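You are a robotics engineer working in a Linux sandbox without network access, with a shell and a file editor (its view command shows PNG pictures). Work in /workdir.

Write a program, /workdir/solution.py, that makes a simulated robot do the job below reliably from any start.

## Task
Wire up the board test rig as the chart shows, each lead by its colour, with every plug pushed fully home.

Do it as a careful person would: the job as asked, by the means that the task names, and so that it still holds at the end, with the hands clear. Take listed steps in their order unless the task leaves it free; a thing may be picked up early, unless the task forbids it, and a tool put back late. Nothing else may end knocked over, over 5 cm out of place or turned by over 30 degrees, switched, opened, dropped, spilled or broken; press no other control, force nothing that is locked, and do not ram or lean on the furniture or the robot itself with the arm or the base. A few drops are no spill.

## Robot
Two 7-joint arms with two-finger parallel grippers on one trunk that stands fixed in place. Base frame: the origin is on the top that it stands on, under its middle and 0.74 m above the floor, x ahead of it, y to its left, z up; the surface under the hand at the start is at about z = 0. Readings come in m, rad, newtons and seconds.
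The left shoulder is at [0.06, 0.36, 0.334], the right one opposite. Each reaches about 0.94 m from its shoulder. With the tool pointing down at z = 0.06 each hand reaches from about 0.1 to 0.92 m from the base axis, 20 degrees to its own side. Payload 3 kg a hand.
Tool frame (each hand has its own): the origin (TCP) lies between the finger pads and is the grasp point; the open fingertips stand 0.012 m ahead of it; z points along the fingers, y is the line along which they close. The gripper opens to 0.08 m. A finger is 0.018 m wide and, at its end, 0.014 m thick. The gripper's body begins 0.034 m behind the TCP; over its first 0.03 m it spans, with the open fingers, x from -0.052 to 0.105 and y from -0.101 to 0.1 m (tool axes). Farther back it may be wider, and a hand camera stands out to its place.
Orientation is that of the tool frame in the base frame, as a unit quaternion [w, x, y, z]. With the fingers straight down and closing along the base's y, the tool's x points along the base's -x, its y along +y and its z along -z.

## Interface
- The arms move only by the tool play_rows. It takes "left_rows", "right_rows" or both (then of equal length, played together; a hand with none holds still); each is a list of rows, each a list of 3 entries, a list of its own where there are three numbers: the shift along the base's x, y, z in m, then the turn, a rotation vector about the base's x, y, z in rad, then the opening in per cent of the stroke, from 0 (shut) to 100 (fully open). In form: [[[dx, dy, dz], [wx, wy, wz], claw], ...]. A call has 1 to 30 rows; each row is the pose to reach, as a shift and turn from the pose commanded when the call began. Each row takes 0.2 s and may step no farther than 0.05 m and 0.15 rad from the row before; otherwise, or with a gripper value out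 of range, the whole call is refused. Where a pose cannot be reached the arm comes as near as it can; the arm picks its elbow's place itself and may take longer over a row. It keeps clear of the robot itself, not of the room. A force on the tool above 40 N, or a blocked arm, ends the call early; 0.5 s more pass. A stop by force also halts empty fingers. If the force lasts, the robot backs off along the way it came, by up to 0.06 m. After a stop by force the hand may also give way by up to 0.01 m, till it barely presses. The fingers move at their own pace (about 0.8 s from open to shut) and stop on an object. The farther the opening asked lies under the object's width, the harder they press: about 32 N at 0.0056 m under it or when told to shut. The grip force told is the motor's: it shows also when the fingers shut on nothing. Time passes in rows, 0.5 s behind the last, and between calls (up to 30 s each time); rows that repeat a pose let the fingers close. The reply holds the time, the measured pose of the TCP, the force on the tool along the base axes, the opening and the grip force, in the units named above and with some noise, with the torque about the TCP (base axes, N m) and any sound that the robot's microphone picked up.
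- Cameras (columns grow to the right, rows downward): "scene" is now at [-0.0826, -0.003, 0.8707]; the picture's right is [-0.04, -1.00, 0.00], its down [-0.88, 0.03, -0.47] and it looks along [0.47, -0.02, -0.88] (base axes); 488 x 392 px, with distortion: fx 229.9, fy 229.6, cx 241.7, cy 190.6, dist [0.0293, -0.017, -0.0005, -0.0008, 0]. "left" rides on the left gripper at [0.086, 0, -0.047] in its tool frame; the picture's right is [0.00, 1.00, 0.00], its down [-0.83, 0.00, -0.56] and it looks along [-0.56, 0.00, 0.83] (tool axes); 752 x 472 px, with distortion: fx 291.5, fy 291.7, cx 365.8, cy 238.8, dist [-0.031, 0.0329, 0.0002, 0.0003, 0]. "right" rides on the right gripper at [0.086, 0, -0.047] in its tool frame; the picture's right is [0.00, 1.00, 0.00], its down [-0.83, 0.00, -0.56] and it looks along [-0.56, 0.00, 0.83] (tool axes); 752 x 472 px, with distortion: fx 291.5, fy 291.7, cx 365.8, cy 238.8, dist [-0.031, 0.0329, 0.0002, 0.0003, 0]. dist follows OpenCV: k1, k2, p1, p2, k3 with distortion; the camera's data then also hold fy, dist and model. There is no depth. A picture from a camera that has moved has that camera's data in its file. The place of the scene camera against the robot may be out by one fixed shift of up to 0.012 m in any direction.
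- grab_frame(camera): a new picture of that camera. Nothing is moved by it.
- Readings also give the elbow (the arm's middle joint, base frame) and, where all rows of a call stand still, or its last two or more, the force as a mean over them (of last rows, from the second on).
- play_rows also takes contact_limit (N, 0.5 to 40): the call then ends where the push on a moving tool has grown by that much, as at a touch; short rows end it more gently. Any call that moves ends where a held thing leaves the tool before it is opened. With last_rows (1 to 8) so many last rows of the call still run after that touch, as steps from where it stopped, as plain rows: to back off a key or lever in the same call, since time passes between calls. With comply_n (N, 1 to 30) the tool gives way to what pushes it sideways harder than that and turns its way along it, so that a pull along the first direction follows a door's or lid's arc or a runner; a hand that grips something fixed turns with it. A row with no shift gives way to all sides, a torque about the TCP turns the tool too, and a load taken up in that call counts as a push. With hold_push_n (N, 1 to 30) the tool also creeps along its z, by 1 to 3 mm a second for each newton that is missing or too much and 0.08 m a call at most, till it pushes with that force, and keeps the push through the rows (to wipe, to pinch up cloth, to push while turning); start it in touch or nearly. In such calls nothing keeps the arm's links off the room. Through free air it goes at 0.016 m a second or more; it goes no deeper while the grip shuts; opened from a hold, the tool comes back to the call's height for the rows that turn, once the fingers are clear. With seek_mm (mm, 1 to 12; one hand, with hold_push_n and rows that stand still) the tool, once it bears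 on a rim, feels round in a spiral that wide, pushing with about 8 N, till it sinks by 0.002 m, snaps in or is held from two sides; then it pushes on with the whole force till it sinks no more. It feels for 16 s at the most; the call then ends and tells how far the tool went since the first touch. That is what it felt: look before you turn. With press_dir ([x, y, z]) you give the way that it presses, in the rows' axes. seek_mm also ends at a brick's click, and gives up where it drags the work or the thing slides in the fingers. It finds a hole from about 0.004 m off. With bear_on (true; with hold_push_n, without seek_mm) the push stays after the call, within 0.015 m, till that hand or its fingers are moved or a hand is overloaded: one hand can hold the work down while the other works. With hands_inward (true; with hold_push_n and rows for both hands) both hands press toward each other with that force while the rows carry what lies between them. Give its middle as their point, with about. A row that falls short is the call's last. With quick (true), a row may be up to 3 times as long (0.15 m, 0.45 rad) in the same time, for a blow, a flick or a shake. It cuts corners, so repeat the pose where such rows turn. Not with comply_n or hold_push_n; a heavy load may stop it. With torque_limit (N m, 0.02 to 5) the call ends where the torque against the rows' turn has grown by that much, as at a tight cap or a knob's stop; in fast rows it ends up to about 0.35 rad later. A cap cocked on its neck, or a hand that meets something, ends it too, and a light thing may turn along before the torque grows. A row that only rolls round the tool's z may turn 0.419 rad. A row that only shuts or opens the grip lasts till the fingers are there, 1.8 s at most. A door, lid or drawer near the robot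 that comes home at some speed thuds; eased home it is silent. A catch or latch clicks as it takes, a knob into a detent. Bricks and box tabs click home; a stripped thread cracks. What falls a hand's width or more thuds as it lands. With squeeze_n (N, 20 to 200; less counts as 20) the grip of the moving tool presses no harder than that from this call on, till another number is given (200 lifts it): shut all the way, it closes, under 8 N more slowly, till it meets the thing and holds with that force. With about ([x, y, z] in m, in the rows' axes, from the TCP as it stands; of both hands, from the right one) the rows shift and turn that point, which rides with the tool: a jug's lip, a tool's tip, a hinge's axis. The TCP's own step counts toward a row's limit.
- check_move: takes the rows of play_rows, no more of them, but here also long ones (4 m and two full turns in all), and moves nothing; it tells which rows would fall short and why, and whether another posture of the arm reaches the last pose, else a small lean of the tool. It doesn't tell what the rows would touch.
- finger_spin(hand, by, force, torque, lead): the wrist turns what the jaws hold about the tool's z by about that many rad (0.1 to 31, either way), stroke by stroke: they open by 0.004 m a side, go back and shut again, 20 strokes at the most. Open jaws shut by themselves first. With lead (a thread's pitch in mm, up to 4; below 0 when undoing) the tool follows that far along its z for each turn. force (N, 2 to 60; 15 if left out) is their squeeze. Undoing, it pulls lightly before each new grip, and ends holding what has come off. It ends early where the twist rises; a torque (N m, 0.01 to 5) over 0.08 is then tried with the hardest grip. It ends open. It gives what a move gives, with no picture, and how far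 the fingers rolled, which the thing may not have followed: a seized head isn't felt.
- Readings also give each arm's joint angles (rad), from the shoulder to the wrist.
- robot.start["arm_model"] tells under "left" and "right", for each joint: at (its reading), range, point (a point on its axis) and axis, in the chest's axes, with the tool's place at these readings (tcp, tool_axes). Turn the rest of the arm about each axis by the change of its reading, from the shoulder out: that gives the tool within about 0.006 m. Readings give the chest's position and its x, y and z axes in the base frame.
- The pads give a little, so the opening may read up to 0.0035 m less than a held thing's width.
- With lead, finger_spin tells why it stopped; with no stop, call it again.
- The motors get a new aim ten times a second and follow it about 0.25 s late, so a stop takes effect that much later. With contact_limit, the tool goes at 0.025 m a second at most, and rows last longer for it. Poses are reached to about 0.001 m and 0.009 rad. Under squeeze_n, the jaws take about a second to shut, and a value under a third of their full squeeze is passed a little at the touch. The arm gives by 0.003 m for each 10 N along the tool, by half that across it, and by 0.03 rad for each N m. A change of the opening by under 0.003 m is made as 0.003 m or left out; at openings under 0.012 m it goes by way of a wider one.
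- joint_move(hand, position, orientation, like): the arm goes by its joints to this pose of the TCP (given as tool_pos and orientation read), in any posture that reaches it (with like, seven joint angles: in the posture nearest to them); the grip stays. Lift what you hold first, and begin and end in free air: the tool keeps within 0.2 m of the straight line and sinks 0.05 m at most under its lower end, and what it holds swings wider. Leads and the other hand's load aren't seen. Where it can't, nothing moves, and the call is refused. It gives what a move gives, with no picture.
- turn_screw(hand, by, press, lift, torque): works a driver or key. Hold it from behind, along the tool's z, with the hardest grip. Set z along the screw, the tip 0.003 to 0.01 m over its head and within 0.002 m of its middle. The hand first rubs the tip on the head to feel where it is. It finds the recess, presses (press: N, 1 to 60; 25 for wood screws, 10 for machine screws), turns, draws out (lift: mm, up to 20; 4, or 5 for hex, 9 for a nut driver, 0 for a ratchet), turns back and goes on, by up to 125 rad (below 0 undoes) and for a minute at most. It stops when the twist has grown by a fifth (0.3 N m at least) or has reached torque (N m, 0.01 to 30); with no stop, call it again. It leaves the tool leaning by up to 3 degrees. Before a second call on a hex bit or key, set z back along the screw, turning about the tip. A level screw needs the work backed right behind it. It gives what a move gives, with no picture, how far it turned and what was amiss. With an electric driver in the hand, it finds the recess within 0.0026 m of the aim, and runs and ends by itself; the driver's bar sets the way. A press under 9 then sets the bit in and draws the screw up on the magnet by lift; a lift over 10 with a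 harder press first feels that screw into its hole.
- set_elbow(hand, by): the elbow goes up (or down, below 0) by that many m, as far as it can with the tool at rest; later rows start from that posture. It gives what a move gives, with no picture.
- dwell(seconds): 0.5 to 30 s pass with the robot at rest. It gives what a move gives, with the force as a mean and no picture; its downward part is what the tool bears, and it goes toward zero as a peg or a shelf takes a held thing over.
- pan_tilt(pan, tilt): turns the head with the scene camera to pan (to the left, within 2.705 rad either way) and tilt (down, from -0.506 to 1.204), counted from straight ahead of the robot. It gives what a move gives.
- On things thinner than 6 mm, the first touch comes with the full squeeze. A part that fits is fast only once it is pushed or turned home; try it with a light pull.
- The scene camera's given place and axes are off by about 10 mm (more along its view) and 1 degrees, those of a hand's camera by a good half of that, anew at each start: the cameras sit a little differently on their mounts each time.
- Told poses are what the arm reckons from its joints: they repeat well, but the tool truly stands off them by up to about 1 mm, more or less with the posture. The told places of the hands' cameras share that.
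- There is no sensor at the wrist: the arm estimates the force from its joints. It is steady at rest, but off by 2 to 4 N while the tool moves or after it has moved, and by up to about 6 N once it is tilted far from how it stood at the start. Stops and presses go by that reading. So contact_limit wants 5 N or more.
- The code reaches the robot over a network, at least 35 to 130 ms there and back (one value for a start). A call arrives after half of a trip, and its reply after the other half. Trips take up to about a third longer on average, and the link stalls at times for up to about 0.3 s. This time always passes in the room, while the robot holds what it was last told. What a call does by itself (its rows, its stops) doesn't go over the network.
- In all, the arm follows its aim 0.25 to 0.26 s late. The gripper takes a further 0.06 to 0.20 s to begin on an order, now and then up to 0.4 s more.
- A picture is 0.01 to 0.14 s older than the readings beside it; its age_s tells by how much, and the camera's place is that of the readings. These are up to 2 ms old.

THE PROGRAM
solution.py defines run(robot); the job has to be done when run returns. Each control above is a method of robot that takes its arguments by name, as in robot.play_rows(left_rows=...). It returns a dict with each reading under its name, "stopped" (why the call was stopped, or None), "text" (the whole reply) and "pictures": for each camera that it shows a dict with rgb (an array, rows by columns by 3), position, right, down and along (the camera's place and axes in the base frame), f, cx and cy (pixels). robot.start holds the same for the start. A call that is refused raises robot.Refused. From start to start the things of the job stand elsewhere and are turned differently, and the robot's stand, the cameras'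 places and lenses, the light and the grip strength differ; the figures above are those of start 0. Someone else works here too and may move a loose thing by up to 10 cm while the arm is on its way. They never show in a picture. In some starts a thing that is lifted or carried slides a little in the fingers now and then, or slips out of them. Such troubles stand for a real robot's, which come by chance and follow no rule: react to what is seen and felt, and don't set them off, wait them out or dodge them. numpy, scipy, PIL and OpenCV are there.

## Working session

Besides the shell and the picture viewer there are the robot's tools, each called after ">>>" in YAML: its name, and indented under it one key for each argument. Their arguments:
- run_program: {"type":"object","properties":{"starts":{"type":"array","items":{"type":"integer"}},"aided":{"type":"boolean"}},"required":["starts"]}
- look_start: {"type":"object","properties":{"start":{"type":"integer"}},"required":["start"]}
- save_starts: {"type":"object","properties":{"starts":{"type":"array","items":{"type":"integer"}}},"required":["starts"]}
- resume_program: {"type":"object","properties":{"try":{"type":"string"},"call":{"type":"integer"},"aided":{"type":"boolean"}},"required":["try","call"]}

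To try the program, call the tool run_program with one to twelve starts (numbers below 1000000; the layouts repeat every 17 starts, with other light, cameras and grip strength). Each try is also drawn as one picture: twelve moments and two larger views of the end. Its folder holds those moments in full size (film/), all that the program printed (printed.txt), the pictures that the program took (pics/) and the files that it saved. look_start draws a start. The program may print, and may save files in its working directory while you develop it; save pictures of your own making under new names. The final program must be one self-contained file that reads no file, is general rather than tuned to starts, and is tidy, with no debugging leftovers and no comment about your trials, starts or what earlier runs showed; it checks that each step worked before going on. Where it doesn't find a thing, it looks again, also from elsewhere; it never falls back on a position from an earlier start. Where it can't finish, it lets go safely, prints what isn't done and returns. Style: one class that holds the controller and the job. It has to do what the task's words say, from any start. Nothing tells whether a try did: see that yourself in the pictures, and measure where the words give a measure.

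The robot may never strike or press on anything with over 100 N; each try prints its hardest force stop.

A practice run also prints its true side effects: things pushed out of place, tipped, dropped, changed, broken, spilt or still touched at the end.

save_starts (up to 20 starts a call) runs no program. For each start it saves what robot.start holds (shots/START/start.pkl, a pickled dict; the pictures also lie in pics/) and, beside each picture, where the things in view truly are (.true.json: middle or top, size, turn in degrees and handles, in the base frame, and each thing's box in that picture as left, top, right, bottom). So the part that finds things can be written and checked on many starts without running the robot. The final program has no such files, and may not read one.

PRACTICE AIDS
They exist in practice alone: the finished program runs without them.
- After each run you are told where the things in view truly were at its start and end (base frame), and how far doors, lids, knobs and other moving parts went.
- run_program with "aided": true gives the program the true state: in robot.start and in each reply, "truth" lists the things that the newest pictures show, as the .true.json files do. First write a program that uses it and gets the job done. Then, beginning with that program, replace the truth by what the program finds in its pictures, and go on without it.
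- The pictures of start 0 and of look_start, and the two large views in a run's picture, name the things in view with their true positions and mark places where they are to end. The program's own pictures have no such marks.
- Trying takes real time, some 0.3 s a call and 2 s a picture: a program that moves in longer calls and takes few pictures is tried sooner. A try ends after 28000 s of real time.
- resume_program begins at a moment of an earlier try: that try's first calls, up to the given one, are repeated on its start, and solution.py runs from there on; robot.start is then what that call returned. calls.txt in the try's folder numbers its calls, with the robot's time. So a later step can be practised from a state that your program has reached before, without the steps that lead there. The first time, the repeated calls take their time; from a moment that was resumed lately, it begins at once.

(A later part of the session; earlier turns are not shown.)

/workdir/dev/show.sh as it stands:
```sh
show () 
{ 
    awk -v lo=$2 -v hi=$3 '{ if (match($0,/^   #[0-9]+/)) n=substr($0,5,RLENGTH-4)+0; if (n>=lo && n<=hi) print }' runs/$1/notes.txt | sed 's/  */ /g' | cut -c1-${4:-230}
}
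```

```bash
cd /workdir; . dev/show.sh; show 030_start75 470 800 200 | head -120
```

```text
 #470 play_ l t979 [ 0. 0. 167.7] -> [449.1 -52.2 250.1] F [ 0.6 0.3 -4.1] g21.0 q [ 1.4 0.1 -0.5 2.2 -0.2 0.7 1. ] 
 #471 joint l t981 -> [ 344.1 -190.3 239.9] F [ 1.9 2. -2.9] g21.0 q [ 1.3 0.4 -0.3 1.7 0.4 1.2 0.8] 
 #472 PIC
= look_down <yellow [380.6 62.4 5.5] yaw 80 c1.92> <yellow [379.4 47.3 6.1] yaw -89 c1.23> <blue [ 383.7 -363.9 5.8] yaw -17 c1.96> <blue [ 381.4 -313.2 5.7] yaw -5 c1.95>
 #473 joint l t986 -> [ 344.3 -114.6 240. ] F [-0.4 -1. -3.1] g21.0 q [ 1.7 0.3 -0.9 2. 0.6 1.2 0.6] 
 #474 joint l t987 -> [344.5 -38.1 240. ] F [ 1.1 0.9 -3. ] g21.0 q [ 2.2 0.5 -1.5 2.2 0.7 1.3 0.4] 
 #475 joint l t989 -> [344. 114. 240.3] F [ 1.4 -0.9 -3.1] g21.0 q [ 2.4 0.9 -1.9 2.5 0.9 1.5 -0.1] 
 #476 joint l t990 -> [344.4 189.5 239.9] F [ 0.6 -0.6 -1.3] g21.0 q [ 2.4 0.9 -2. 2.6 0.8 1.5 -0.2] 
 #477 PIC
= look_down <black [379.9 366.2 5.1] yaw 3 c2.00> <black [378.6 422.9 5.2] yaw 18 c2.00> <red [379.1 183.6 7. ] yaw -45 c1.96> <red [373.4 260.3 6.2] yaw 23 c1.91> <yellow [380.7 59.5 5.1] yaw 78 c1.9
= next_action (red, None, False)
> locate (red)
 #478 joint l t995 -> [441.7 221.4 149.5] F [-0.2 1.1 -0.4] g21.0 q [ 1.8 0.9 -1.5 2.4 1. 1.4 -0.4] 
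 #479 PIC
= look_down <black [379.6 366.6 3.9] yaw 2 c1.98> <black [378.8 423. 4.4] yaw 17 c1.80> <red [378.9 183.7 7.6] yaw -38 c1.96> <red [373.5 260.2 6. ] yaw 23 c1.91> <yellow [380.3 59.7 4.5] yaw 79 c1.82
= locate <black [379.6 366.6 3.9] yaw 2 c1.98> <black [378.8 423. 4.4] yaw 17 c1.80> <red [378.9 183.7 7.6] yaw -38 c1.96> <red [373.5 260.2 6. ] yaw 23 c1.91> <yellow [380.3 59.7 4.5] yaw 79 c1.82> <
 #480 joint l t1000 -> [534.9 284.8 520.4] F [ 0.8 -0.2 -3.1] g21.0 q [ 2. 0.8 -2.3 2. 0.7 1.4 -0.4] 
 #481 joint l t1002 -> [600.4 330.1 779.7] F [ 0.5 -1. -2.8] g21.0 q [ 2.1 0.4 -2.3 1.4 0.4 1.3 -0.2] 
 #482 joint r t1004 -> [ 461.6 -229.7 449.7] F [-0.1 -0.2 1.2] g24.6 q [ 2.2 1. -2.3 2.3 0.8 1.5 -0.4] 
 #483 joint r t1006 -> [ 420.2 -199.8 350.1] F [ 1.8 -0.5 0.5] g24.6 q [ 2.4 1. -2.2 2.5 0.8 1.4 -0.2] 
> carry_out (PLUG r <red [378.9 183.7 7.6] yaw -38 c1.96> >current meter A <at [-21. 0.] yaw 0.0 tilt 0.28 b0 l0 h0> land None cost -1.9)
> approach (<red [378.9 183.7 7.6] yaw -38 c1.96>, <at [-21. 0.] yaw 0.0 tilt 0.28 b0 l0 h0>)
 #484 joint r t1008 -> [400.4 -38.1 261. ] F [ 1.1 -0.4 -0.1] g24.6 q [ 2.5 0.9 -1.8 2.4 0.8 1.1 0.4] 
 #485 joint r t1009 -> [392.4 26.2 224.3] F [ 1.5 -1.8 0.1] g24.6 q [ 2.4 0.6 -1.5 2.3 0.6 0.9 0.8] 
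 #486 joint r t1011 -> [373.9 188.2 135.2] F [ 2.7 -1.8 -0.7] g24.6 q [ 1.7 0.7 -0.7 1.9 0.2 0.8 1.7] 
 #487 play_ r t1013 [ -0.5 -0.2 -74. ] -> [373.1 187.4 60.8] F [ 1.6 1.4 -0.7] g20.7 q 
 #488 PIC
= fit [389.9 175. 7.6] e[ 1.9 -0.1 -38.3] -> [392.3 174.3 6.3] e[ 6.2 3. -38.3] 42/63
 #489 play_ r t1014 [ 2.7 -0.1 -26.3] -> [375.8 187.3 34.7] F [0.8 0.1 2.1] g20.7 q 
= approach [375.8 187.3 15.2] e[180. 15.8 141.7]
 truth [(array([381., 183., 9.]), -37.0, 80), (array([376., 261., 6.]), 23.0, 90)]
 #490 play_ r t1016 [ 0. -0. -16.5] -> [375.9 188. 18.1] F [ 1.5 0.8 -0.8] g20.7 q 
 #491 play_ r t1018 [0. 0. 0.] -> [375.9 188. 18.1] F [ 1.6 1. -0.8] g12.3 q 
> flatten (0.006)
 #492 play_ r t1020 [ 0. 0. -6.1] -> [374.9 188.4 14.8] F [-0.5 0.9 6.2] g12.0 q 
 #493 play_ r t1021 [0. 0. 0.] -> [375. 188.4 14.7] F [-1. 0.9 5.7] g11.8 q 
 #494 play_ r t1022 [0. 0. 2.7] -> [376. 187.3 14.9] F [ 1.7 0.8 -0.6] g11.8 q 
 #495 play_ r t1026 [ 0. 0. 80.1] -> [375.6 187.8 94.7] F [ 0.6 -0.3 0.2] g11.8 q [ 1.7 0.7 -0.6 1.8 0.2 0.8 1.7] 
> aim (<red [378.9 183.7 7.6] yaw -38 c1.96>, current meter A, [-17.7 -0.1 14.4] e[ 179.6 -16.1 -179.9])
 #496 play_ r t1027 [11.8 5.2 -0.3] -> [387. 192.4 95.1] F [-0.3 -1.5 1.1] g11.8 q [ 1.6 0.7 -0.6 1.9 0.1 0.7 1.4] 
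 #497 play_ r t1029 [12.1 5.8 -1. ] -> [399.5 198.4 93.2] F [-0.2 -1. 0. ] g11.8 q [ 1.6 0.7 -0.5 1.9 0.1 0.6 1.2] 
 #498 play_ r t1030 [5.5 2.4 0.7] -> [405.4 201.3 94.6] F [-0.2 -1.1 0.1] g11.8 q [ 1.5 0.7 -0.5 1.9 0.1 0.5 1. ] 
 #499 play_ r t1031 [ 17.6 -0.5 -17.7] -> [422.8 200.5 76.7] F [ 0.1 -1.7 0.6] g11.8 q 
 #500 PIC
= socket_offset [-0. 0.1 -0.1]
= aim [470. 182.9 39.9] e[0. 0. 0.]
 truth [(array([430., 200., 68.]), 0.0, 88), (array([382., 259., 6.]), 61.0, 90)]
> enter (_, [470. 182.9 39.9] e[0. 0. 0.], [-17.7 -0.1 14.4] e[ 179.6 -16.1 -179.9])
 #501 play_ r t1032 [ 3.2 -17.6 -3.9] -> [426.1 182.9 72.9] F [ 2.2 0.7 -1.6] g11.8 q 
 #502 play_ r t1033 [ 1.9 -0. -24.1] -> [427.7 183.1 48.7] F [ 1.7 -0.4 0.5] g11.8 q 
 #503 play_ r t1035 [ 2.3 -0.2 0.1] -> [429.4 182.8 49.2] F [ 0.4 -0.3 0.6] g11.8 q 
 #504 play_ r t1038 [13. 0. 0.] -> [440.8 183.1 49.1] F [-6.2 0.5 0.8] g11.8 q 
= enter [ 420. -310. 590.]
> level (_, [470. 182.9 39.9] e[0. 0. 0.], [-17.7 -0.1 14.4] e[ 179.6 -16.1 -179.9], [ 420. -310. 590.])
> push_home (_, [470. 182.9 39.9] e[0. 0. 0.], [-17.7 -0.1 14.4] e[ 179.6 -16.1 -179.9], [ 420. -310. 590.])
 #505 play_ r t1040 [8.8 0.2 0. ] -> [445.9 183.3 49. ] F [-18. -4.7 4.8] g11.8 q 
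 #506 play_ r t1042 [ 4.1 -1.3 1.3] -> [447. 183.1 49. ] F [-23.7 -2.7 2.7] g11.8 q 
 #507 play_ r t1044 [ 3.1 -0.7 0.6] -> [449.8 182.9 48.9] F [-20.7 0.4 0.7] g11.8 q snap 
 #508 play_ r t1046 [0. 0. 0.] -> [449.7 182.9 48.9] F [-0.7 -0.3 1.5] g21.6 q 
 #509 play_ r t1047 [-12. -0. 30.] -> [447. 181.1 80.4] F [ 0. 0. -0.8] g21.6 q 
 #510 play_ r t1054 [ 0. 0. 169.6] -> [446.8 181.4 250.3] F [ 0.4 -0.4 0.9] g21.6 q [ 1.5 0.4 -0.6 1.9 -0. 0.8 1. ] 
> locate (red)
 #511 joint r t1057 -> [479.2 73.5 362.4] F [-0.4 0. 0.4] g21.6 q [ 2.3 0.6 -1.6 2. 0.5 0.9 0.5] 
 #512 joint r t1059 -> [ 567.9 -222.7 668.9] F [0.6 1.1 0.2] g21.6 q [ 2. 0.8 -2.3 1.8 0.7 1.3 -0.2] 
 #513 joint r t1060 -> [ 600.2 -330.1 780.5] F [0.1 0. 0.6] g21.6 q [ 2.1 0.3 -2.3 1.4 0.4 1.3 -0.2] 
 #514 joint l t1063 -> [461.8 229.4 449.2] F [ 2.4 -0.3 -1.5] g21.0 q [ 2.2 1. -2.3 2.3 0.8 1.5 -0.4] 
 #515 joint l t1064 -> [420. 199.8 349.4] F [ 2.5 -0.2 -1.4] g21.0 q [ 2.4 1. -2.2 2.5 0.8 1.4 -0.2] 
 #516 joint l t1066 -> [438.5 259.7 149.9] F [ 1.1 0.9 -1.6] g21.0 q [ 1.8 0.9 -1.5 2.4 0.9 1.4 -0.5] 
 #517 PIC
= look_down <black [380. 366.3 4.2] yaw 2 c1.97> <black [378.9 423.4 4.3] yaw 17 c1.94> <red [382.2 256.7 6.9] yaw 69 c1.94> <yellow [380.7 58.9 4.3] yaw 79 c1.78> <yellow [379.6 46.7 5.9] yaw -91 c1.
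= locate <black [380. 366.3 4.2] yaw 2 c1.97> <black [378.9 423.4 4.3] yaw 17 c1.94> <red [382.2 256.7 6.9] yaw 69 c1.94> <yellow [380.7 58.9 4.3] yaw 79 c1.78> <yellow [379.6 46.7 5.9] yaw -91 c1.19>
> carry_out (PLUG l <red [382.2 256.7 6.9] yaw 69 c1.94> >supply + <at [-21. 0.] yaw -0.6 tilt 0.55 b0 l0 h0> land None cost -0.1)
> approach (<red [382.2 256.7 6.9] yaw 69 c1.94>, <at [-21. 0.] yaw -0.6 tilt 0.55 b0 l0 h0>)
 #518 joint l t1069 -> [401.9 253.9 140.2] F [ 3.2 0.5 -2.9] g21.0 q [ 2.3 0.8 -1.6 2.8 1.2 0.7 0. ] 
 #519 joint l t1070 -> [386.6 250.9 136.7] F [ 3.2 0.4 -2.1] g21.0 q [ 2.4 0.8 -1.5 2.9 1.2 0.4 0.3] 
 #520 joint l t1073 -> [379.8 250.4 134.8] F [ 2. -0.5 -3.2] g21.0 q [ 1.7 0.3 -0.8 2.6 2.2 -0.4 -0.8] 
 #521 play_ l t1074 [ -0. -0.2 -72.7] -> [380.3 250. 61.9] F [ 0.6 0.9 -1. ] g36.1 q 
 #522 PIC
= fit [387.1 269.8 6.9] e[ 0.1 0. 69.4] -> [388.5 272.1 5.5] e[ 2. -4.6 74.3] 62/63
 #523 play_ l t1075 [ 2.5 1.9 -26.5] -> [382. 252.1 35.7] F [ 1.6 0.4 -1.2] g36.1 q 
= approach [382.8 251.9 16.1] e[-180. 31.5 -140.1]
 truth [(array([457., 183., 41.]), 0.0, 88), (array([384., 259., 6.]), 69.0, 90)]
 #524 play_ l t1078 [ 0.8 -0.2 -16.6] -> [382.8 251. 19. ] F [ 1.1 0. -0.8] g36.1 q 
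 #525 play_ l t1080 [0. 0. 0.] -> [383.1 251.7 19.5] F [ 1.2 -0.5 -1.4] g11.2 q 
> flatten (0.006)
 #526 play_ l t1082 [ 0. 0. -6.1] -> [383.1 251.8 19.4] F [ 1.2 -1.5 16.4] g10.9 q 
 #527 play_ l t1084 [0. 0. 0.] -> [383. 251.8 19.4] F [ 1.4 -1.4 16.4] g10.9 q 
 #528 play_ l t1084 [0. 0. 6.] -> [383.1 251.6 19.4] F [ 0.5 -1.8 0.8] g10.9 q 
 #529 play_ l t1088 [ 0. 0. 75.6] -> [383.6 251.4 94.7] F [ 0.8 0.4 -4.8] g10.9 q [ 1.6 0.5 -0.7 2.6 2.2 -0.3 -0.6] 
> aim (<red [382.2 256.7 6.9] yaw 69 c1.94>, supply +, [-10.8 0.1 22.4] e[-179.7 -31.7 179.8])
 #530 play_ l t1090 [ 6.9 13.9 1.2] -> [389.9 265.5 96.1] F [ 0.6 -1.6 -2.5] g10.9 q [ 1.7 0.4 -0.9 2.7 2. -0.1 -0.7] 
 #531 play_ l t1091 [ 7.5 13.7 1.1] -> [397.8 278.9 96.9] F [ 0. -1.3 -1.4] g10.9 q [ 1.6 0.3 -0.9 2.7 1.9 -0.1 -0.9] 
 #532 joint l t1092 -> [397.8 279. 97.4] F [ 1.5 0.4 -4.1] g10.9 q [ 1.9 0.5 -1.2 2.8 1.7 0.1 -0.7] 
 #533 play_ l t1093 [ 6.4 14.1 1. ] -> [403.8 293.2 98.1] F [ 0.4 -2.1 -2.9] g10.9 q [ 1.9 0.4 -1.3 2.8 1.6 0.2 -0.9] 
 #534 play_ l t1095 [ 18.4 -0.2 -16.7] -> [422.4 292.4 81.4] F [ 0.5 -0.4 -1.9] g10.9 q 
 #535 PIC
= socket_offset [0. 0.1 0.1]
= aim [469.2 311.1 40.1] e[ 0. 0. -0.]
 truth [(array([457., 183., 40.]), 0.0, 89), (array([432., 292., 68.]), 0.0, 90)]
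> enter (_, [469.2 311.1 40.1] e[ 0. 0. -0.], [-10.8 0.1 22.4] e[-179.7 -31.7 179.8])
 #536 play_ l t1096 [ 2.8 18.7 -3.9] -> [424.9 311.3 77.5] F [ 0.1 -1.7 -2.4] g10.9 q 
 #537 play_ l t1098 [ 2.3 -0.2 -24. ] -> [427.5 310.9 53.4] F [ 1. -0.3 -1.1] g10.9 q 
 #538 play_ l t1099 [1.7 0.2 0.1] -> [429.2 311.3 53.6] F [ 0.8 -0.5 -0.8] g10.9 q 
 #539 play_ l t1102 [13. -0. 0.] -> [441.6 311.2 53.6] F [-5. -2.2 -2.1] g10.9 q 
= enter [ 770. -500. -760.]
> level (_, [469.2 311.1 40.1] e[ 0. 0. -0.], [-10.8 0.1 22.4] e[-179.7 -31.7 179.8], [ 770. -500. -760.])
> push_home (_, [469.2 311.1 40.1] e[ 0. 0. -0.], [-10.8 0.1 22.4] e[-179.7 -31.7 179.8], [ 770. -500. -760.])
 #540 play_ l t1104 [ 7.7 -0.5 -0.4] -> [444.9 311.3 53.7] F [-16.6 -1.8 0.3] g10.9 q 
 #541 play_ l t1106 [ 4.4 -0.4 0.3] -> [449. 311.1 53.8] F [-18. -1.6 -2.8] g10.9 q snap 
 #542 play_ l t1108 [0. 0. 0.] -> [448.9 311.1 53.7] F [-0.5 -0.6 -2.2] g20.7 q 
 #543 play_ l t1109 [-12. 0. 30.] -> [442.6 310.7 83.6] F [ 1.2 -0.8 -4.1] g20.7 q 
 #544 play_ l t1116 [ 0. 0. 166.4] -> [442.4 310.8 249.9] F [ 2.3 -1.1 -4. ] g20.7 q [ 2.5 0.8 -2.1 2.9 1.3 0.4 -0.7] 
 #545 joint l t1118 -> [400.5 259. 245.8] F [ 3. 0.8 -3.2] g20.7 q [ 2.5 1. -2.1 2.8 1. 1. -0.4] 
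 #546 joint l t1120 -> [344.3 189.6 240.2] F [ 0.7 2.1 -3.6] g20.7 q [ 2.4 0.9 -2. 2.6 0.8 1.5 -0.2] 
 #547 PIC
= look_down <black [379.2 366.3 5.1] yaw 2 c2.00> <black [378.1 423. 5.1] yaw 19 c2.00> <yellow [380.3 60. 5. ] yaw 79 c1.88> <yellow [464.5 -27.9 7. ] yaw 116 c1.49>
 #548 joint l t1123 -> [344.2 -0.7 239.9] F [ 1.4 1.1 -2.2] g20.7 q [ 2.3 0.9 -1.7 2.2 1. 1.6 0.1] 
 #549 joint l t1125 -> [ 344. -190.2 239.9] F [ 1.5 2.2 -1.9] g20.7 q [ 2. 0.9 -1.3 1.7 1. 1.6 0.5] 
 #550 PIC
= look_down <yellow [380.5 62.1 5.6] yaw 79 c1.92> <yellow [379.2 44.7 6.1] yaw -88 c1.12> <blue [ 383.6 -364. 5.9] yaw -17 c1.97> <blue [ 381.4 -313.3 6. ] yaw -4 c1.94>
```

```bash
cd /workdir; . dev/show.sh; show 030_start75 551 660 260 | grep -v "play_ \|joint " | head -60; cat dev/pics.py; ls runs/030_start75/
```

```text
 #553 PIC
= look_down <yellow [380.1 61.3 6.5] yaw 79 c1.91> <yellow [462.1 -23.3 6.6] yaw 118 c1.44>
= locate <yellow [380.1 61.3 6.5] yaw 79 c1.91> <yellow [462.1 -23.3 6.6] yaw 118 c1.44>
> carry_out (PLUG l <yellow [380.1 61.3 6.5] yaw 79 c1.91> >jig BAT+ <at [-21. 0.] yaw -0.6 tilt 0.25 b0 l0 h0> land None cost -1.7)
> approach (<yellow [380.1 61.3 6.5] yaw 79 c1.91>, <at [-21. 0.] yaw -0.6 tilt 0.25 b0 l0 h0>)
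 #556 PIC
= fit [382.9 75. 6.5] e[-0. -0.1 78.7] -> [383.5 76.4 6.2] e[-14.3 -3.4 81.3] 62/63
= approach [380.3 55.7 15.1] e[-180. 14.3 -133. ]
 truth [(array([382., 63., 6.]), 79.0, 90), (array([459., -20., 17.]), 201.0, 51)]
> flatten (0.007)
> aim (<yellow [380.1 61.3 6.5] yaw 79 c1.91>, jig BAT+, [-17.3 -0. 17. ] e[ 180. -14.4 -180. ])
 #568 PIC
= socket_offset [-0. -0.1 0.1]
= aim [469.1 54. 40.1] e[ 0. 0. -0.]
 truth [(array([433., 72., 68.]), 0.0, 90), (array([459., -20., 17.]), 201.0, 51)]
> enter (_, [469.1 54. 40.1] e[ 0. 0. -0.], [-17.3 -0. 17. ] e[ 180. -14.4 -180. ])
= enter [ 390. 370. -2310.]
> level (_, [469.1 54. 40.1] e[ 0. 0. -0.], [-17.3 -0. 17. ] e[ 180. -14.4 -180. ], [ 390. 370. -2310.])
> push_home (_, [469.1 54. 40.1] e[ 0. 0. -0.], [-17.3 -0. 17. ] e[ 180. -14.4 -180. ], [ 390. 370. -2310.])
> locate (yellow)
 #578 PIC
= look_down <yellow [463.1 -22. 7.6] yaw -57 c1.33>
= locate <yellow [463.1 -22. 7.6] yaw -57 c1.33>
PRINT The yellow lead has to wait: a plug lies where no hand can take it
 #580 PIC
= look_down <blue [ 383.7 -364. 5.9] yaw -17 c1.97> <blue [ 381.4 -313.5 5.9] yaw -4 c1.93>
 #584 PIC
= look_down <black [379.7 366. 5.1] yaw 4 c2.00> <black [378.5 422.9 5.1] yaw 18 c2.00> <yellow [464.9 -28.7 6.6] yaw 113 c1.42>
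= next_action (black, None, False)
> locate (black)
 #587 PIC
= look_down <black [378.2 422.3 4.9] yaw 18 c1.97> <black [378.8 369.1 6.1] yaw 9 c1.59>
= locate <black [378.2 422.3 4.9] yaw 18 c1.97> <black [378.8 369.1 6.1] yaw 9 c1.59>
> carry_out (PLUG l <black [378.2 422.3 4.9] yaw 18 c1.97> >supply - <at [-21. 0.] yaw 0.0 tilt 0.48 b0 l0 h0> land None cost 2.2)
> approach (<black [378.2 422.3 4.9] yaw 18 c1.97>, <at [-21. 0.] yaw 0.0 tilt 0.48 b0 l0 h0>)
 #591 PIC
= fit [391.5 426.6 4.9] e[ 3.9 0. 18.2] -> [394.4 427.5 1.4] e[ 2.4 1.7 17.5] 49/63
= approach [374.4 421.2 16. ] e[-180. 27.2 -162.5]
 truth [(array([381., 423., 6.]), 18.0, 90), (array([383., 366., 6.]), 3.0, 90)]
> flatten (0.006)
> aim (<black [378.2 422.3 4.9] yaw 18 c1.97>, supply -, [-13.2 -0. 20.3] e[ 179.9 -27. -180. ])
 #604 PIC
= socket_offset [-0. -0.1 0.1]
= aim [469.2 239. 40.1] e[ 0. 0. -0.]
 truth [(array([429., 257., 69.]), 0.0, 90), (array([396., 361., 7.]), 44.0, 90)]
> enter (_, [469.2 239. 40.1] e[ 0. 0. -0.], [-13.2 -0. 20.3] e[ 179.9 -27. -180. ])
= enter [ -50. -1170. -2010.]
> level (_, [469.2 239. 40.1] e[ 0. 0. -0.], [-13.2 -0. 20.3] e[ 179.9 -27. -180. ], [ -50. -1170. -2010.])
> push_home (_, [469.2 239. 40.1] e[ 0. 0. -0.], [-13.2 -0. 20.3] e[ 179.9 -27. -180. ], [ -50. -1170. -2010.])
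> locate (black)
 #616 PIC
= look_down <black [392.7 361.2 4.6] yaw 59 c1.94>
= locate <black [392.7 361.2 4.6] yaw 59 c1.94>
> carry_out (PLUG l <black [392.7 361.2 4.6] yaw 59 c1.94> >jig BAT- <at [-21. 0.] yaw -0.4 tilt 0.50 b0 l0 h0> land None cost 0.0)
> approach (<black [392.7 361.2 4.6] yaw 59 c1.94>, <at [-21. 0.] yaw -0.4 tilt 0.50 b0 l0 h0>)
 #621 PIC
= fit [399.9 373.1 4.6] e[ 0.5 0. 58.6] -> [403.2 376.7 3.7] e[-1.7 -3.2 62.8] 47/62
= approach [393.6 358.1 16. ] e[ 180. 28.6 -140.1]
 truth [(array([457., 239., 40.]), 0.0, 90), (array([395., 363., 6.]), 59.0, 90)]
> flatten (0.006)
import sys; sys.path.insert(0,'/workdir/dev')
from viz import *
D=load(sys.argv[1]); ims=[]
for n in map(int,sys.argv[2:]):
    im=getview(D,n).rgb.copy(); im=np.clip(im*(120/np.median(im)),0,255).astype(np.uint8); cv2.putText(im,str(n),(5,25),0,.8,(255,0,255),2); ims.append(im)
sheet(ims,2)
calls.txt
film
film.png
log.pkl
notes.txt
pics
printed.txt
solution.py
```

```bash
cd /workdir; python3 dev/pics.py 030_start75 472 553 578 584; . dev/show.sh; show 030_start75 0 472 260 | grep  "next_action\|carry_out\|PRINT"
```

```text
= next_action (blue, -0.320, False)
> carry_out (FETCH r <blue [ 411.1 -307.6 5.9] yaw 1 c1.99> >-363 <at [-14. 0.] yaw -0.0 tilt 0.00 b0 l0 h0> land None cost -3.4)
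> carry_out (FETCH r <blue [ 410.6 -265.9 6.9] yaw 6 c1.92> >-313 <at [-14. -0.] yaw 0.0 tilt 0.00 b0 l0 h0> land None cost -3.6)
= next_action (white, None, False)
> carry_out (PLUG l <white [ 355.9 -141.2 5.5] yaw 5 c1.88> >jig USB <at [-21. 0.] yaw 0.0 tilt 0.25 b0 l0 h0> land None cost -1.9)
> carry_out (PLUG r <white [ 373.8 -176.2 6.2] yaw 6 c1.86> >flash unit USB <at [-21. 0.] yaw -0.1 tilt 0.25 b0 l0 h0> land None cost 0.1)
= next_action (black, 0.410, False)
> carry_out (FETCH l <black [358.8 309.8 4.9] yaw 22 c1.92> >417 <at [-14. -0.] yaw -0.0 tilt 0.00 b0 l0 h0> land None cost -1.6)
> carry_out (FETCH l <black [379.3 278.2 6.3] yaw -24 c1.80> >367 <at [-43.1 -4.2] yaw 0.1 tilt 0.00 b0 l1 h0> land None cost 0.4)
= next_action (red, 0.240, True)
> carry_out (FETCH l <red [426.4 162.8 7.5] yaw 16 c1.92> >183 <at [-24. 0.] yaw 0.0 tilt 0.20 b0 l0 h0> land [389.2 233.1 0. ] cost -0.8)
= next_action (yellow, 0.090, True)
> carry_out (FETCH l <yellow [390.3 -58.9 5.9] yaw 26 c1.87> >19 <at [-24. 0.] yaw -0.0 tilt 0.00 b0 l5 h0> land [389.1 69.1 0. ] cost -1.1)
= next_action (green, None, False)
> carry_out (PLUG l <green [385.5 123.5 8.3] yaw -4 c1.97> >voltage meter COM <at [-21. 0.] yaw 0.1 tilt 0.28 b0 l0 h0> land None cost -0.9)
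> carry_out (PLUG l <green [357.9 -4.8 8.2] yaw 14 c1.55> >jig GND <at [-21. 0.] yaw 0.0 tilt 0.25 b0 l46 h0> land None cost -1.0)
!! carry_out RuntimeError('the plug does not snap home')
PRINT Trouble: the plug does not snap home
PRINT The plug is put down on the spot: the lead is caught or has left the fingers
PRINT Trouble: the plug does not snap home
> carry_out (PLUG l <green [387.7 -55.5 8.1] yaw 7 c1.94> >jig GND <at [-21. 0.] yaw 0.0 tilt 0.25 b0 l16 h0> land None cost -2.1)
```

View /tmp/m.png

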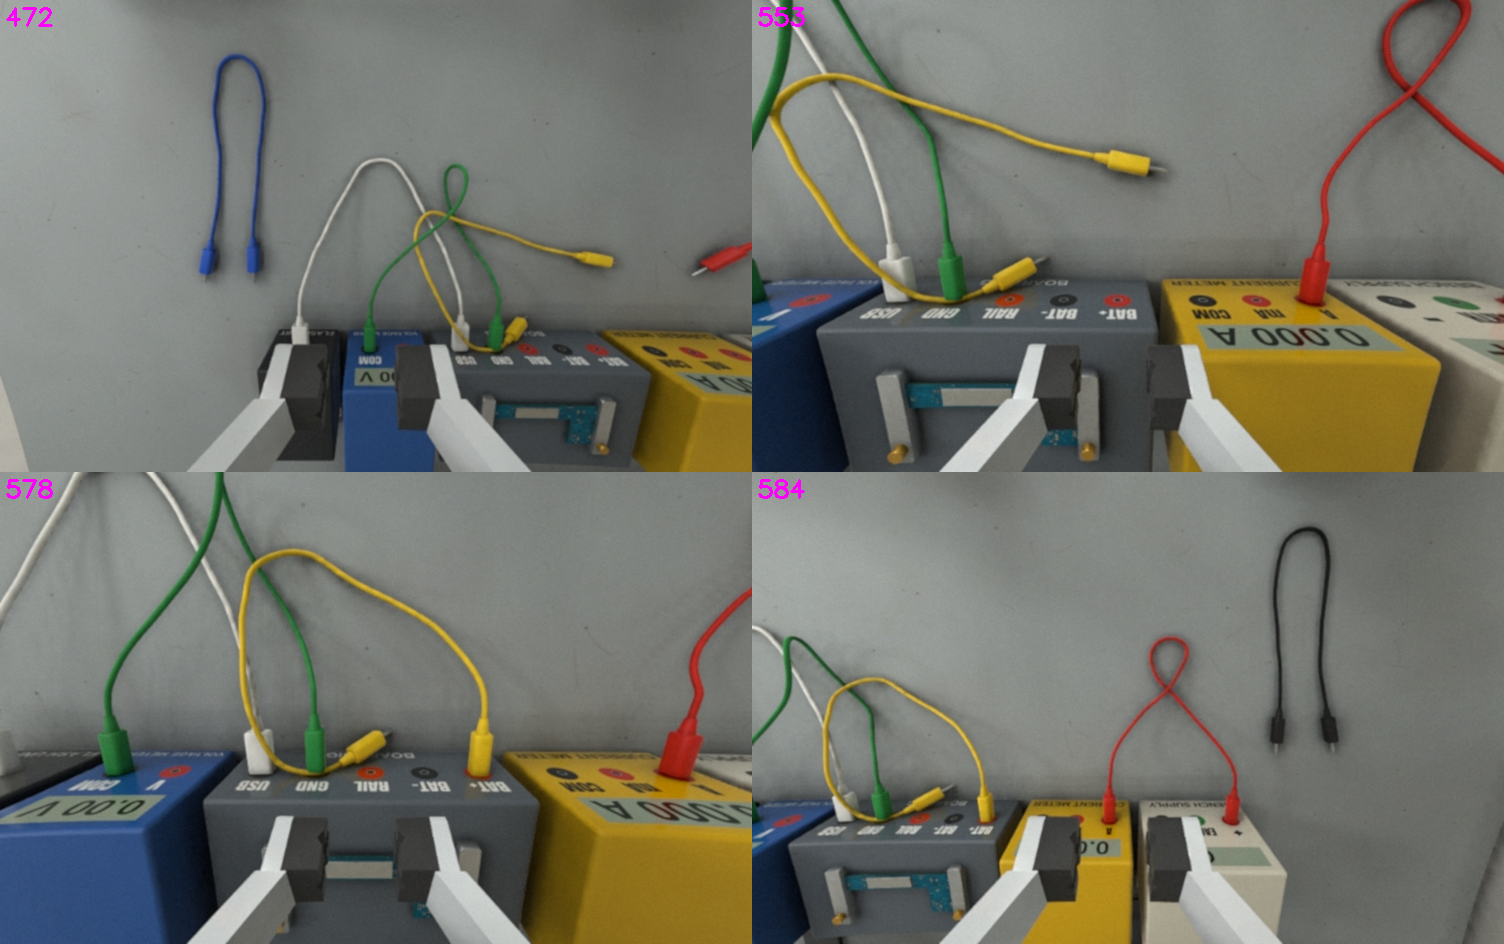

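```bash
cd /workdir; . dev/show.sh; show 030_start75 240 472 200 | grep -v "joint " | cut -c1-170 | grep -n "PIC\|carry_out\|PRINT\|!!\|^>" | head -70
```

```text
6:> lay_down (FETCH l <red [426.4 162.8 7.5] yaw 16 c1.92> >183 <at [-24. 0.] yaw 0.0 tilt 0.20 b0 l0 h0> land [389.2 233.1 0. ] cost -0.8)
17: #257 PIC
19: #260 PIC
22: #263 PIC
24:> locate (yellow)
25: #266 PIC
32:> carry_out (FETCH l <yellow [390.3 -58.9 5.9] yaw 26 c1.87> >19 <at [-24. 0.] yaw -0.0 tilt 0.00 b0 l5 h0> land [389.1 69.1 0. ] cost -1.1)
33:> approach (<yellow [390.3 -58.9 5.9] yaw 26 c1.87>, <at [-24. 0.] yaw -0.0 tilt 0.00 b0 l5 h0>)
35: #269 PIC
44:> lay_out (FETCH l <yellow [390.3 -58.9 5.9] yaw 26 c1.87> >19 <at [-24. 0.] yaw -0.0 tilt 0.00 b0 l5 h0> land [389.1 69.1 0. ] cost -1.1)
69:> lay_down (FETCH l <yellow [390.3 -58.9 5.9] yaw 26 c1.87> >19 <at [-24. 0.] yaw -0.0 tilt 0.00 b0 l5 h0> land [389.1 69.1 0. ] cost -1.1)
80: #313 PIC
82: #316 PIC
85:> locate (green)
86: #319 PIC
89:> carry_out (PLUG l <green [385.5 123.5 8.3] yaw -4 c1.97> >voltage meter COM <at [-21. 0.] yaw 0.1 tilt 0.28 b0 l0 h0> land None cost -0.9)
90:> approach (<green [385.5 123.5 8.3] yaw -4 c1.97>, <at [-21. 0.] yaw 0.1 tilt 0.28 b0 l0 h0>)
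92: #323 PIC
99:> flatten (0.006)
104:> aim (<green [385.5 123.5 8.3] yaw -4 c1.97>, voltage meter COM, [-16.9 0.1 17.4] e[-179.7 -15.9 179.9])
110: #336 PIC
114:> enter (_, [ 469. -185. 40.2] e[ 0. 0. -0.], [-16.9 0.1 17.4] e[-179.7 -15.9 179.9])
120:> level (_, [ 469. -185. 40.2] e[ 0. 0. -0.], [-16.9 0.1 17.4] e[-179.7 -15.9 179.9], [ 370. -330. -2760.])
121:> push_home (_, [ 469. -185. 40.2] e[ 0. 0. -0.], [-16.9 0.1 17.4] e[-179.7 -15.9 179.9], [ 370. -330. -2760.])
127:> locate (green)
128: #348 PIC
131:> carry_out (PLUG l <green [357.9 -4.8 8.2] yaw 14 c1.55> >jig GND <at [-21. 0.] yaw 0.0 tilt 0.25 b0 l46 h0> land None cost -1.0)
132:> approach (<green [357.9 -4.8 8.2] yaw 14 c1.55>, <at [-21. 0.] yaw 0.0 tilt 0.25 b0 l46 h0>)
134: #352 PIC
141:> flatten (0.006)
146:> aim (<green [357.9 -4.8 8.2] yaw 14 c1.55>, jig GND, [-17.4 0. 16.5] e[-180. -14.3 180. ])
150: #363 PIC
154:> enter (_, [469.1 -54.2 40.3] e[ 0. 0. -0.], [-17.4 0. 16.5] e[-180. -14.3 180. ])
160:> level (_, [469.1 -54.2 40.3] e[ 0. 0. -0.], [-17.4 0. 16.5] e[-180. -14.3 180. ], [ -510. -680. -1770.])
161:> push_home (_, [469.1 -54.2 40.3] e[ 0. 0. -0.], [-17.4 0. 16.5] e[-180. -14.3 180. ], [ -510. -680. -1770.])
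184:!! push_home RuntimeError('the plug does not snap home')
185:!! carry_out RuntimeError('the plug does not snap home')
186:PRINT Trouble: the plug does not snap home
187:> let_go ()
190:> lay_down (PLUG l <green [357.9 -4.8 8.2] yaw 14 c1.55> >jig GND <at [-21. 0.] yaw 0.0 tilt 0.25 b0 l46 h0> land None cost -1.0)
193:!! lay_down RuntimeError('the lead is caught or has left the fingers')
194:PRINT The plug is put down on the spot: the lead is caught or has left the fingers
198:> reseat (green, jig GND)
199: #398 PIC
202: #400 PIC
208:> push_home (_, [469.1 -54. 40. ] e[ 0. 0. -0.], [-17.8 0.1 14.4] e[ 179.9 -14.4 -179.5], [ 830. 1080. -710.])
237:!! push_home RuntimeError('the plug does not snap home')
238:!! reseat RuntimeError('the plug does not snap home')
239:PRINT Trouble: the plug does not snap home
240:> let_go ()
243:> lay_down (_)
251:> locate (green)
252: #443 PIC
255:> carry_out (PLUG l <green [387.7 -55.5 8.1] yaw 7 c1.94> >jig GND <at [-21. 0.] yaw 0.0 tilt 0.25 b0 l16 h0> land None cost -2.1)
256:> approach (<green [387.7 -55.5 8.1] yaw 7 c1.94>, <at [-21. 0.] yaw 0.0 tilt 0.25 b0 l16 h0>)
258: #447 PIC
265:> flatten (0.007)
270:> aim (<green [387.7 -55.5 8.1] yaw 7 c1.94>, jig GND, [-18.1 0. 14. ] e[-180. -14.3 180. ])
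274: #458 PIC
278:> enter (_, [469.1 -54. 40.2] e[ 0. 0. -0.], [-18.1 0. 14. ] e[-180. -14.3 180. ])
284:> level (_, [469.1 -54. 40.2] e[ 0. 0. -0.], [-18.1 0. 14. ] e[-180. -14.3 180. ], [ 1120. -780. -2640.])
285:> push_home (_, [469.1 -54. 40.2] e[ 0. 0. -0.], [-18.1 0. 14. ] e[-180. -14.3 180. ], [ 1120. -780. -2640.])
294: #472 PIC
```

```bash
cd /workdir; python3 dev/pics.py 030_start75 266 316 319 348 398 443; . dev/show.sh; show 030_start75 360 398 200 | cut -c1-190
```

```text
 #360 play_ l t784 [ 37.3 -19.2 1.2] -> [385.5 -26.1 95.7] F [-0.5 1.4 -2.6] g12.6 q [ 1.3 0.3 -0.4 2.5 -0.3 0.3 1.3] 
 #361 play_ l t785 [18.6 -9.8 1. ] -> [403.9 -36.2 96.9] F [-0.1 2.5 -2.3] g12.6 q [ 1.2 0.3 -0.4 2.4 -0.3 0.3 1.2] 
 #362 play_ l t786 [ 18.2 0.2 -17.2] -> [422.3 -35.9 79.9] F [-0.9 -0.4 -1.4] g12.6 q 
 #363 PIC
= socket_offset [-0. -0.2 0.3]
= aim [469.1 -54.2 40.3] e[ 0. 0. -0.]
 truth [(array([ 458., -185., 40.]), 0.0, 90), (array([435., -36., 69.]), 180.0, 90)]
> enter (_, [469.1 -54.2 40.3] e[ 0. 0. -0.], [-17.4 0. 16.5] e[-180. -14.3 180. ])
 #364 play_ l t788 [ 2.8 -18.3 -3.9] -> [425.1 -54.7 75.8] F [ 0.8 1.2 -2.2] g12.6 q 
 #365 play_ l t789 [ 2. 0.5 -23.8] -> [426.7 -53.9 52. ] F [ 0.4 -0.5 -0.5] g12.6 q 
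 #366 play_ l t790 [ 2.4 -0.3 0. ] -> [429.3 -54.1 51.8] F [-0.5 -0.7 -1.8] g12.6 q 
 #367 play_ l t794 [13. -0. 0.] -> [439.4 -53.9 51.2] F [-7.3 -1. -4.5] g12.6 q 
= enter [ -510. -680. -1770.]
> level (_, [469.1 -54.2 40.3] e[ 0. 0. -0.], [-17.4 0. 16.5] e[-180. -14.3 180. ], [ -510. -680. -1770.])
> push_home (_, [469.1 -54.2 40.3] e[ 0. 0. -0.], [-17.4 0. 16.5] e[-180. -14.3 180. ], [ -510. -680. -1770.])
 #368 play_ l t796 [ 8.8 -0.1 -0.8] -> [443.1 -54.3 50.3] F [-21. 2.7 -1.2] g12.6 q 
 #369 play_ l t798 [4.6 1. 0.2] -> [444.3 -54.3 49.8] F [-28. 1.5 -1.1] g12.6 q 
 #370 play_ l t800 [2.6 0.7 0.2] -> [446.2 -53.9 49.5] F [-31.2 -0. -1.1] g12.6 q 
 #371 play_ l t801 [1.6 0.2 0.2] -> [446.4 -53.8 49.5] F [-32.6 0.1 -0.8] g12.6 q 
 #372 play_ l t802 [-9.6 0.2 0.3] -> [446.3 -53.5 49.6] F [-8.7 -6.5 -8.5] g12.6 q 
 #373 play_ l t805 [ 2.9 -1.7 -5.6] -> [446.3 -53.9 49.4] F [-21.2 5.2 8. ] g12.6 q 
 #374 play_ l t806 [ 2.9 1.8 -0.7] -> [446.4 -53.9 49.3] F [-26.1 2.6 8.2] g12.6 q 
 #375 play_ l t808 [ 2.8 1. -0.6] -> [447.9 -54. 48.9] F [-30.9 1.2 10.3] g12.6 q 
 #376 play_ l t809 [1.5 0.6 0. ] -> [448.3 -53.9 48.7] F [-31.4 0.7 8.8] g12.6 q 
 #377 play_ l t811 [ 1.5 0.4 -0.4] -> [450.3 -53.8 48.2] F [-31. -0.9 8.4] g12.6 q 
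 #378 play_ l t812 [ 1.5 -0.1 -0.6] -> [451.5 -53.7 47.9] F [-31.4 -1.2 7. ] g12.6 q 
 #379 play_ l t814 [ 1.5 -0.1 -1. ] -> [452. -53.7 47.6] F [-34.4 0.1 9.7] g12.6 q 
 #380 play_ l t815 [-10.2 0.2 3.4] -> [452. -53.6 47.6] F [-6. -7.2 -3. ] g12.6 q 
 #381 play_ l t817 [ 1.5 -1.9 3.2] -> [452. -53.6 47.6] F [-9.7 -5.6 -7.6] g12.6 q 
 #382 play_ l t819 [ 1.5 -1.5 1.8] -> [452. -53.7 47.7] F [-13.7 -0.9 -9.2] g12.6 q 
 #383 play_ l t820 [ 1.5 -0.1 1.4] -> [452.1 -53.7 47.8] F [-15.4 -0.5 -10.7] g12.6 q 
 #384 play_ l t821 [1.5 0. 0.9] -> [452.1 -53.6 47.9] F [-19.6 -1.3 -12.2] g12.6 q 
 #385 play_ l t823 [ 1.5 -0.2 0.5] -> [452.3 -53.7 48.7] F [-21.1 -0.4 -11.1] g12.3 q 
 #386 play_ l t824 [1.5 0.1 0.8] -> [452.3 -53.7 48.7] F [-24.6 0.7 -10.2] g12.3 q 
 #387 play_ l t826 [1.5 0.4 1.1] -> [452.4 -53.8 48.9] F [-29.4 1.8 -11. ] g12.3 q 
 #388 play_ l t827 [-8.7 0.8 -2.8] -> [452.4 -53.7 49. ] F [ -6.8 -5.9 -13.3] g12.3 q 
 #389 play_ l t829 [-1.9 -1.6 -3.4] -> [452.3 -53.8 48.8] F [-4.7 0.9 -4.5] g12.3 q 
!! push_home RuntimeError('the plug does not snap home')
!! carry_out RuntimeError('the plug does not snap home')
PRINT Trouble: the plug does not snap home
> let_go ()
 #390 play_ l t830 [-70.2 0. 2. ] -> [449.6 -53.9 49.6] F [-0.8 1.2 -4. ] g12.0 q STOP stopped in row 4 (left hand): the force on the tool changed by as much as was asked; the commanded pose
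 #391 play_ l t831 [ 0. 0. 45.4] -> [449.5 -54. 49.5] F [ 0. -0.6 -3.4] g11.8 q [ 1.1 0.5 -0.3 2.2 -0.2 0.2 1.1] STOP stopped in row 2 (left hand): the force on the tool changed by as much a
> lay_down (PLUG l <green [357.9 -4.8 8.2] yaw 14 c1.55> >jig GND <at [-21. 0.] yaw 0.0 tilt 0.25 b0 l46 h0> land None cost -1.0)
= laying_pose (1.136, [382.1 -39.8 17. ] e[180. 14.3 180. ])
 #392 play_ l t832 [-44.9 9.5 30.3] -> [449.5 -54. 49.7] F [ 0. -0.2 -1.8] g11.8 q [ 1.1 0.5 -0.3 2.2 -0.2 0.2 1.1] STOP stopped in row 1 (left hand): the force on the tool changed by as muc
!! lay_down RuntimeError('the lead is caught or has left the fingers')
PRINT The plug is put down on the spot: the lead is caught or has left the fingers
 #393 play_ l t834 [ 0. 0. -31.7] -> [449.4 -54.2 48.1] F [ 0.6 1.3 -1.2] g11.8 q STOP stopped in row 3 (left hand): the force on the tool changed by as much as was asked; the commanded pose
 #394 play_ l t835 [0. 0. 0.] -> [449.3 -54.2 48.1] F [ 1. 1. -1.3] g21.0 q 
 #395 play_ l t844 [ 0. 0. 201.9] -> [449.8 -53.8 250.1] F [ 1.6 0.6 -3.3] g21.0 q [ 1.1 0.1 -0.3 2.2 -0.3 0.7 1. ] 
> reseat (green, jig GND)
 #396 joint l t846 -> [493.6 -54.4 170. ] F [-0.5 1.8 -0.9] g21.0 q [ 1.2 0.5 -0.5 1.9 0.4 1.1 0.5] 
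 #397 joint l t846 -> [504.2 -54.4 150. ] F [ 0.9 1.2 -3.2] g21.0 q [ 1.2 0.6 -0.6 1.7 0.6 1.2 0.4] 
 #398 PIC
= look_down <green [455.1 -54. 7. ] yaw 0 c1.57> <yellow [386.2 79. 7.1] yaw 80 c1.90> <yellow [460.1 -27.1 6.3] yaw -63 c1.39>
= plug_at_socket <green [450.6 -54.7 40.3] yaw 0 c1.00 out 4.5>
```

View /tmp/m.png

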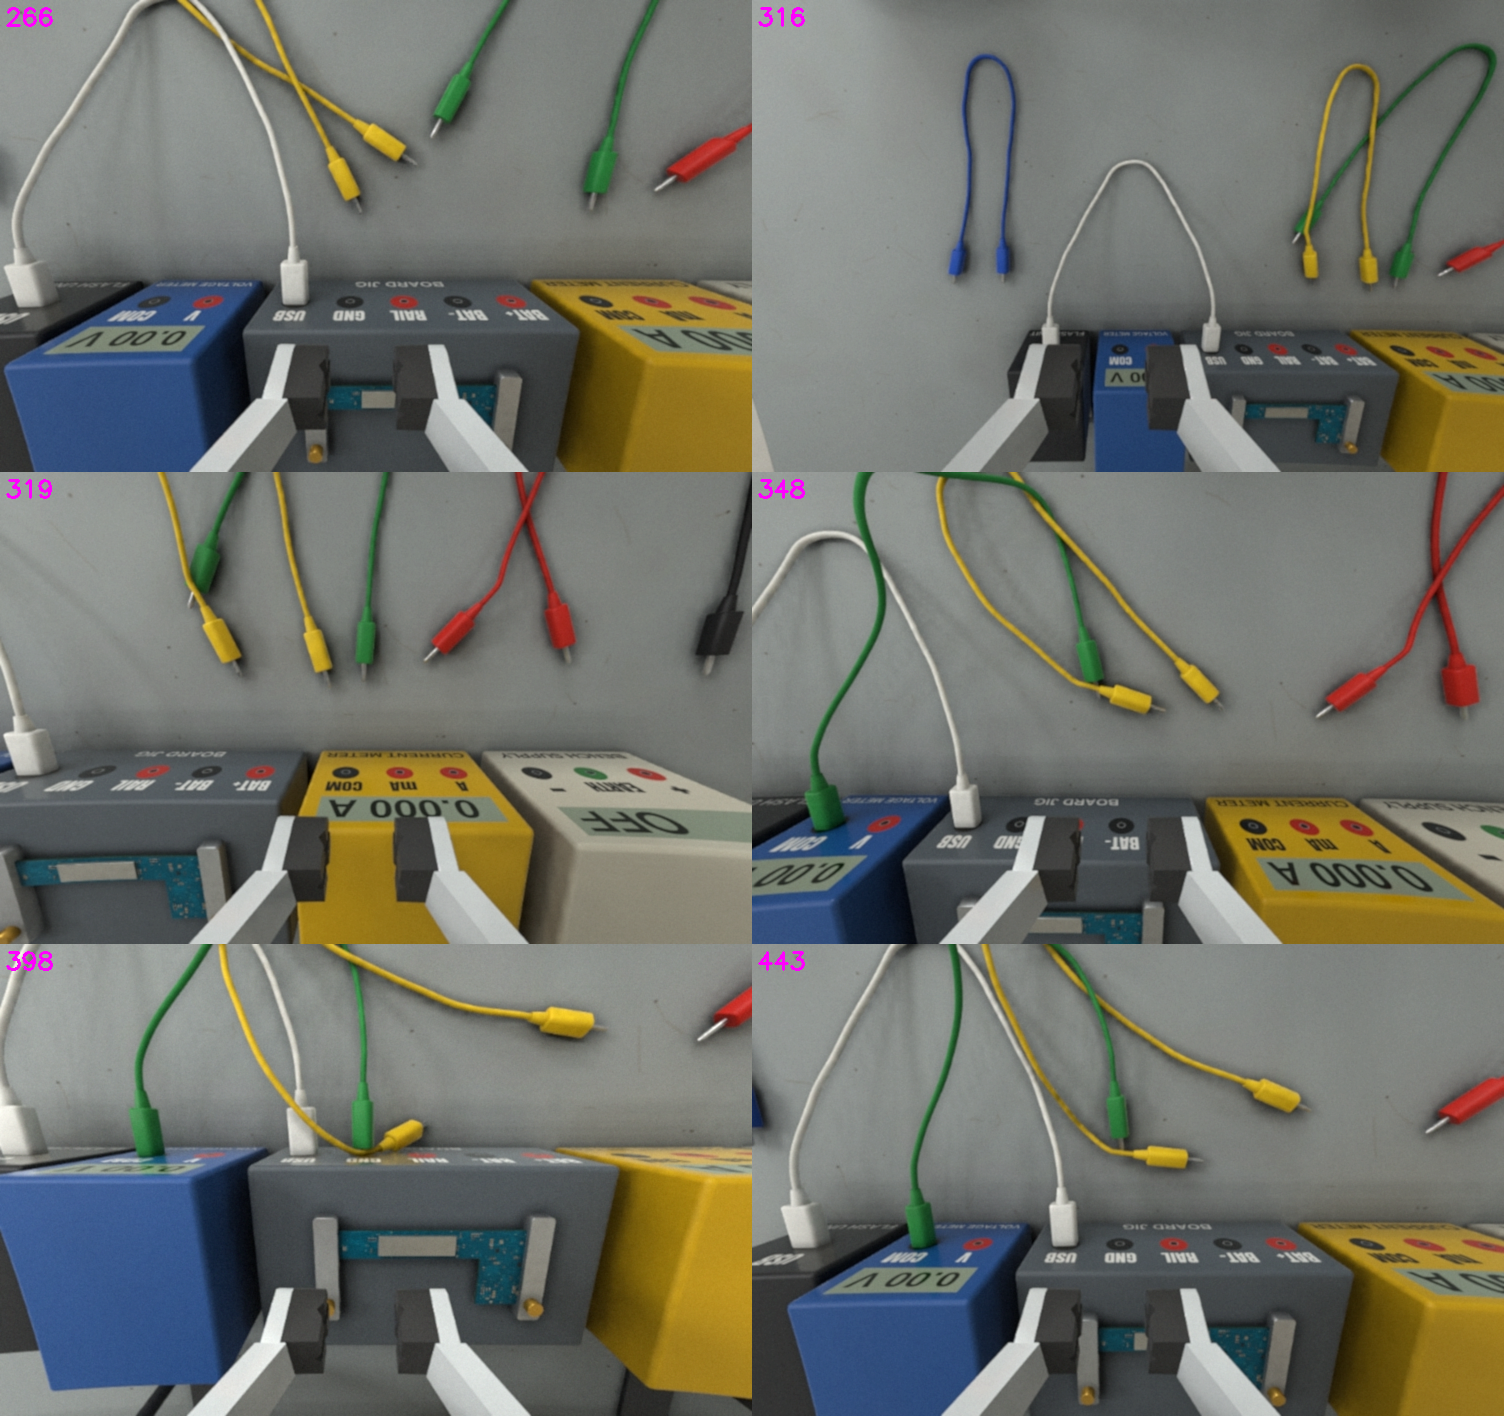

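```bash
cd /workdir; . dev/show.sh; for s in 73 80 83 69 74 70; do echo "== $s"; grep -n "^PRINT\|^!! [a-z_]* " runs/030_start$s/notes.txt | grep -v carry_out | cut -c1-150; done; cat dev/show.sh
```

```text
== 73
843:!! push_home RuntimeError('the plug does not snap home')
845:PRINT Trouble: the plug does not snap home
== 80
495:!! push_home RuntimeError('the plug does not snap home')
497:PRINT Trouble: the plug does not snap home
504:!! lay_down RuntimeError('the lead is caught or has left the fingers')
505:PRINT The plug is put down on the spot: the lead is caught or has left the fingers
== 83
275:!! lay_out RuntimeError("the way is out of the arm's reach")
277:PRINT Trouble: the way is out of the arm's reach
754:!! push_home RuntimeError('the plug does not snap home')
756:PRINT Trouble: the plug does not snap home
== 69
411:!! enter RuntimeError('the pin does not enter the socket')
413:PRINT Trouble: the pin does not enter the socket
== 74
521:!! enter RuntimeError('the pin does not enter the socket')
523:PRINT Trouble: the pin does not enter the socket
622:!! enter RuntimeError('the pin does not enter the socket')
624:PRINT Trouble: the pin does not enter the socket
724:!! enter RuntimeError('the pin does not enter the socket')
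726:PRINT Trouble: the pin does not enter the socket
== 70
158:!! enter RuntimeError('the arm fell short of its goal')
160:PRINT Trouble: the arm fell short of its goal
show () 
{ 
    awk -v lo=$2 -v hi=$3 '{ if (match($0,/^   #[0-9]+/)) n=substr($0,5,RLENGTH-4)+0; if (n>=lo && n<=hi) print }' runs/$1/notes.txt | sed 's/  */ /g' | cut -c1-${4:-230}
}
```

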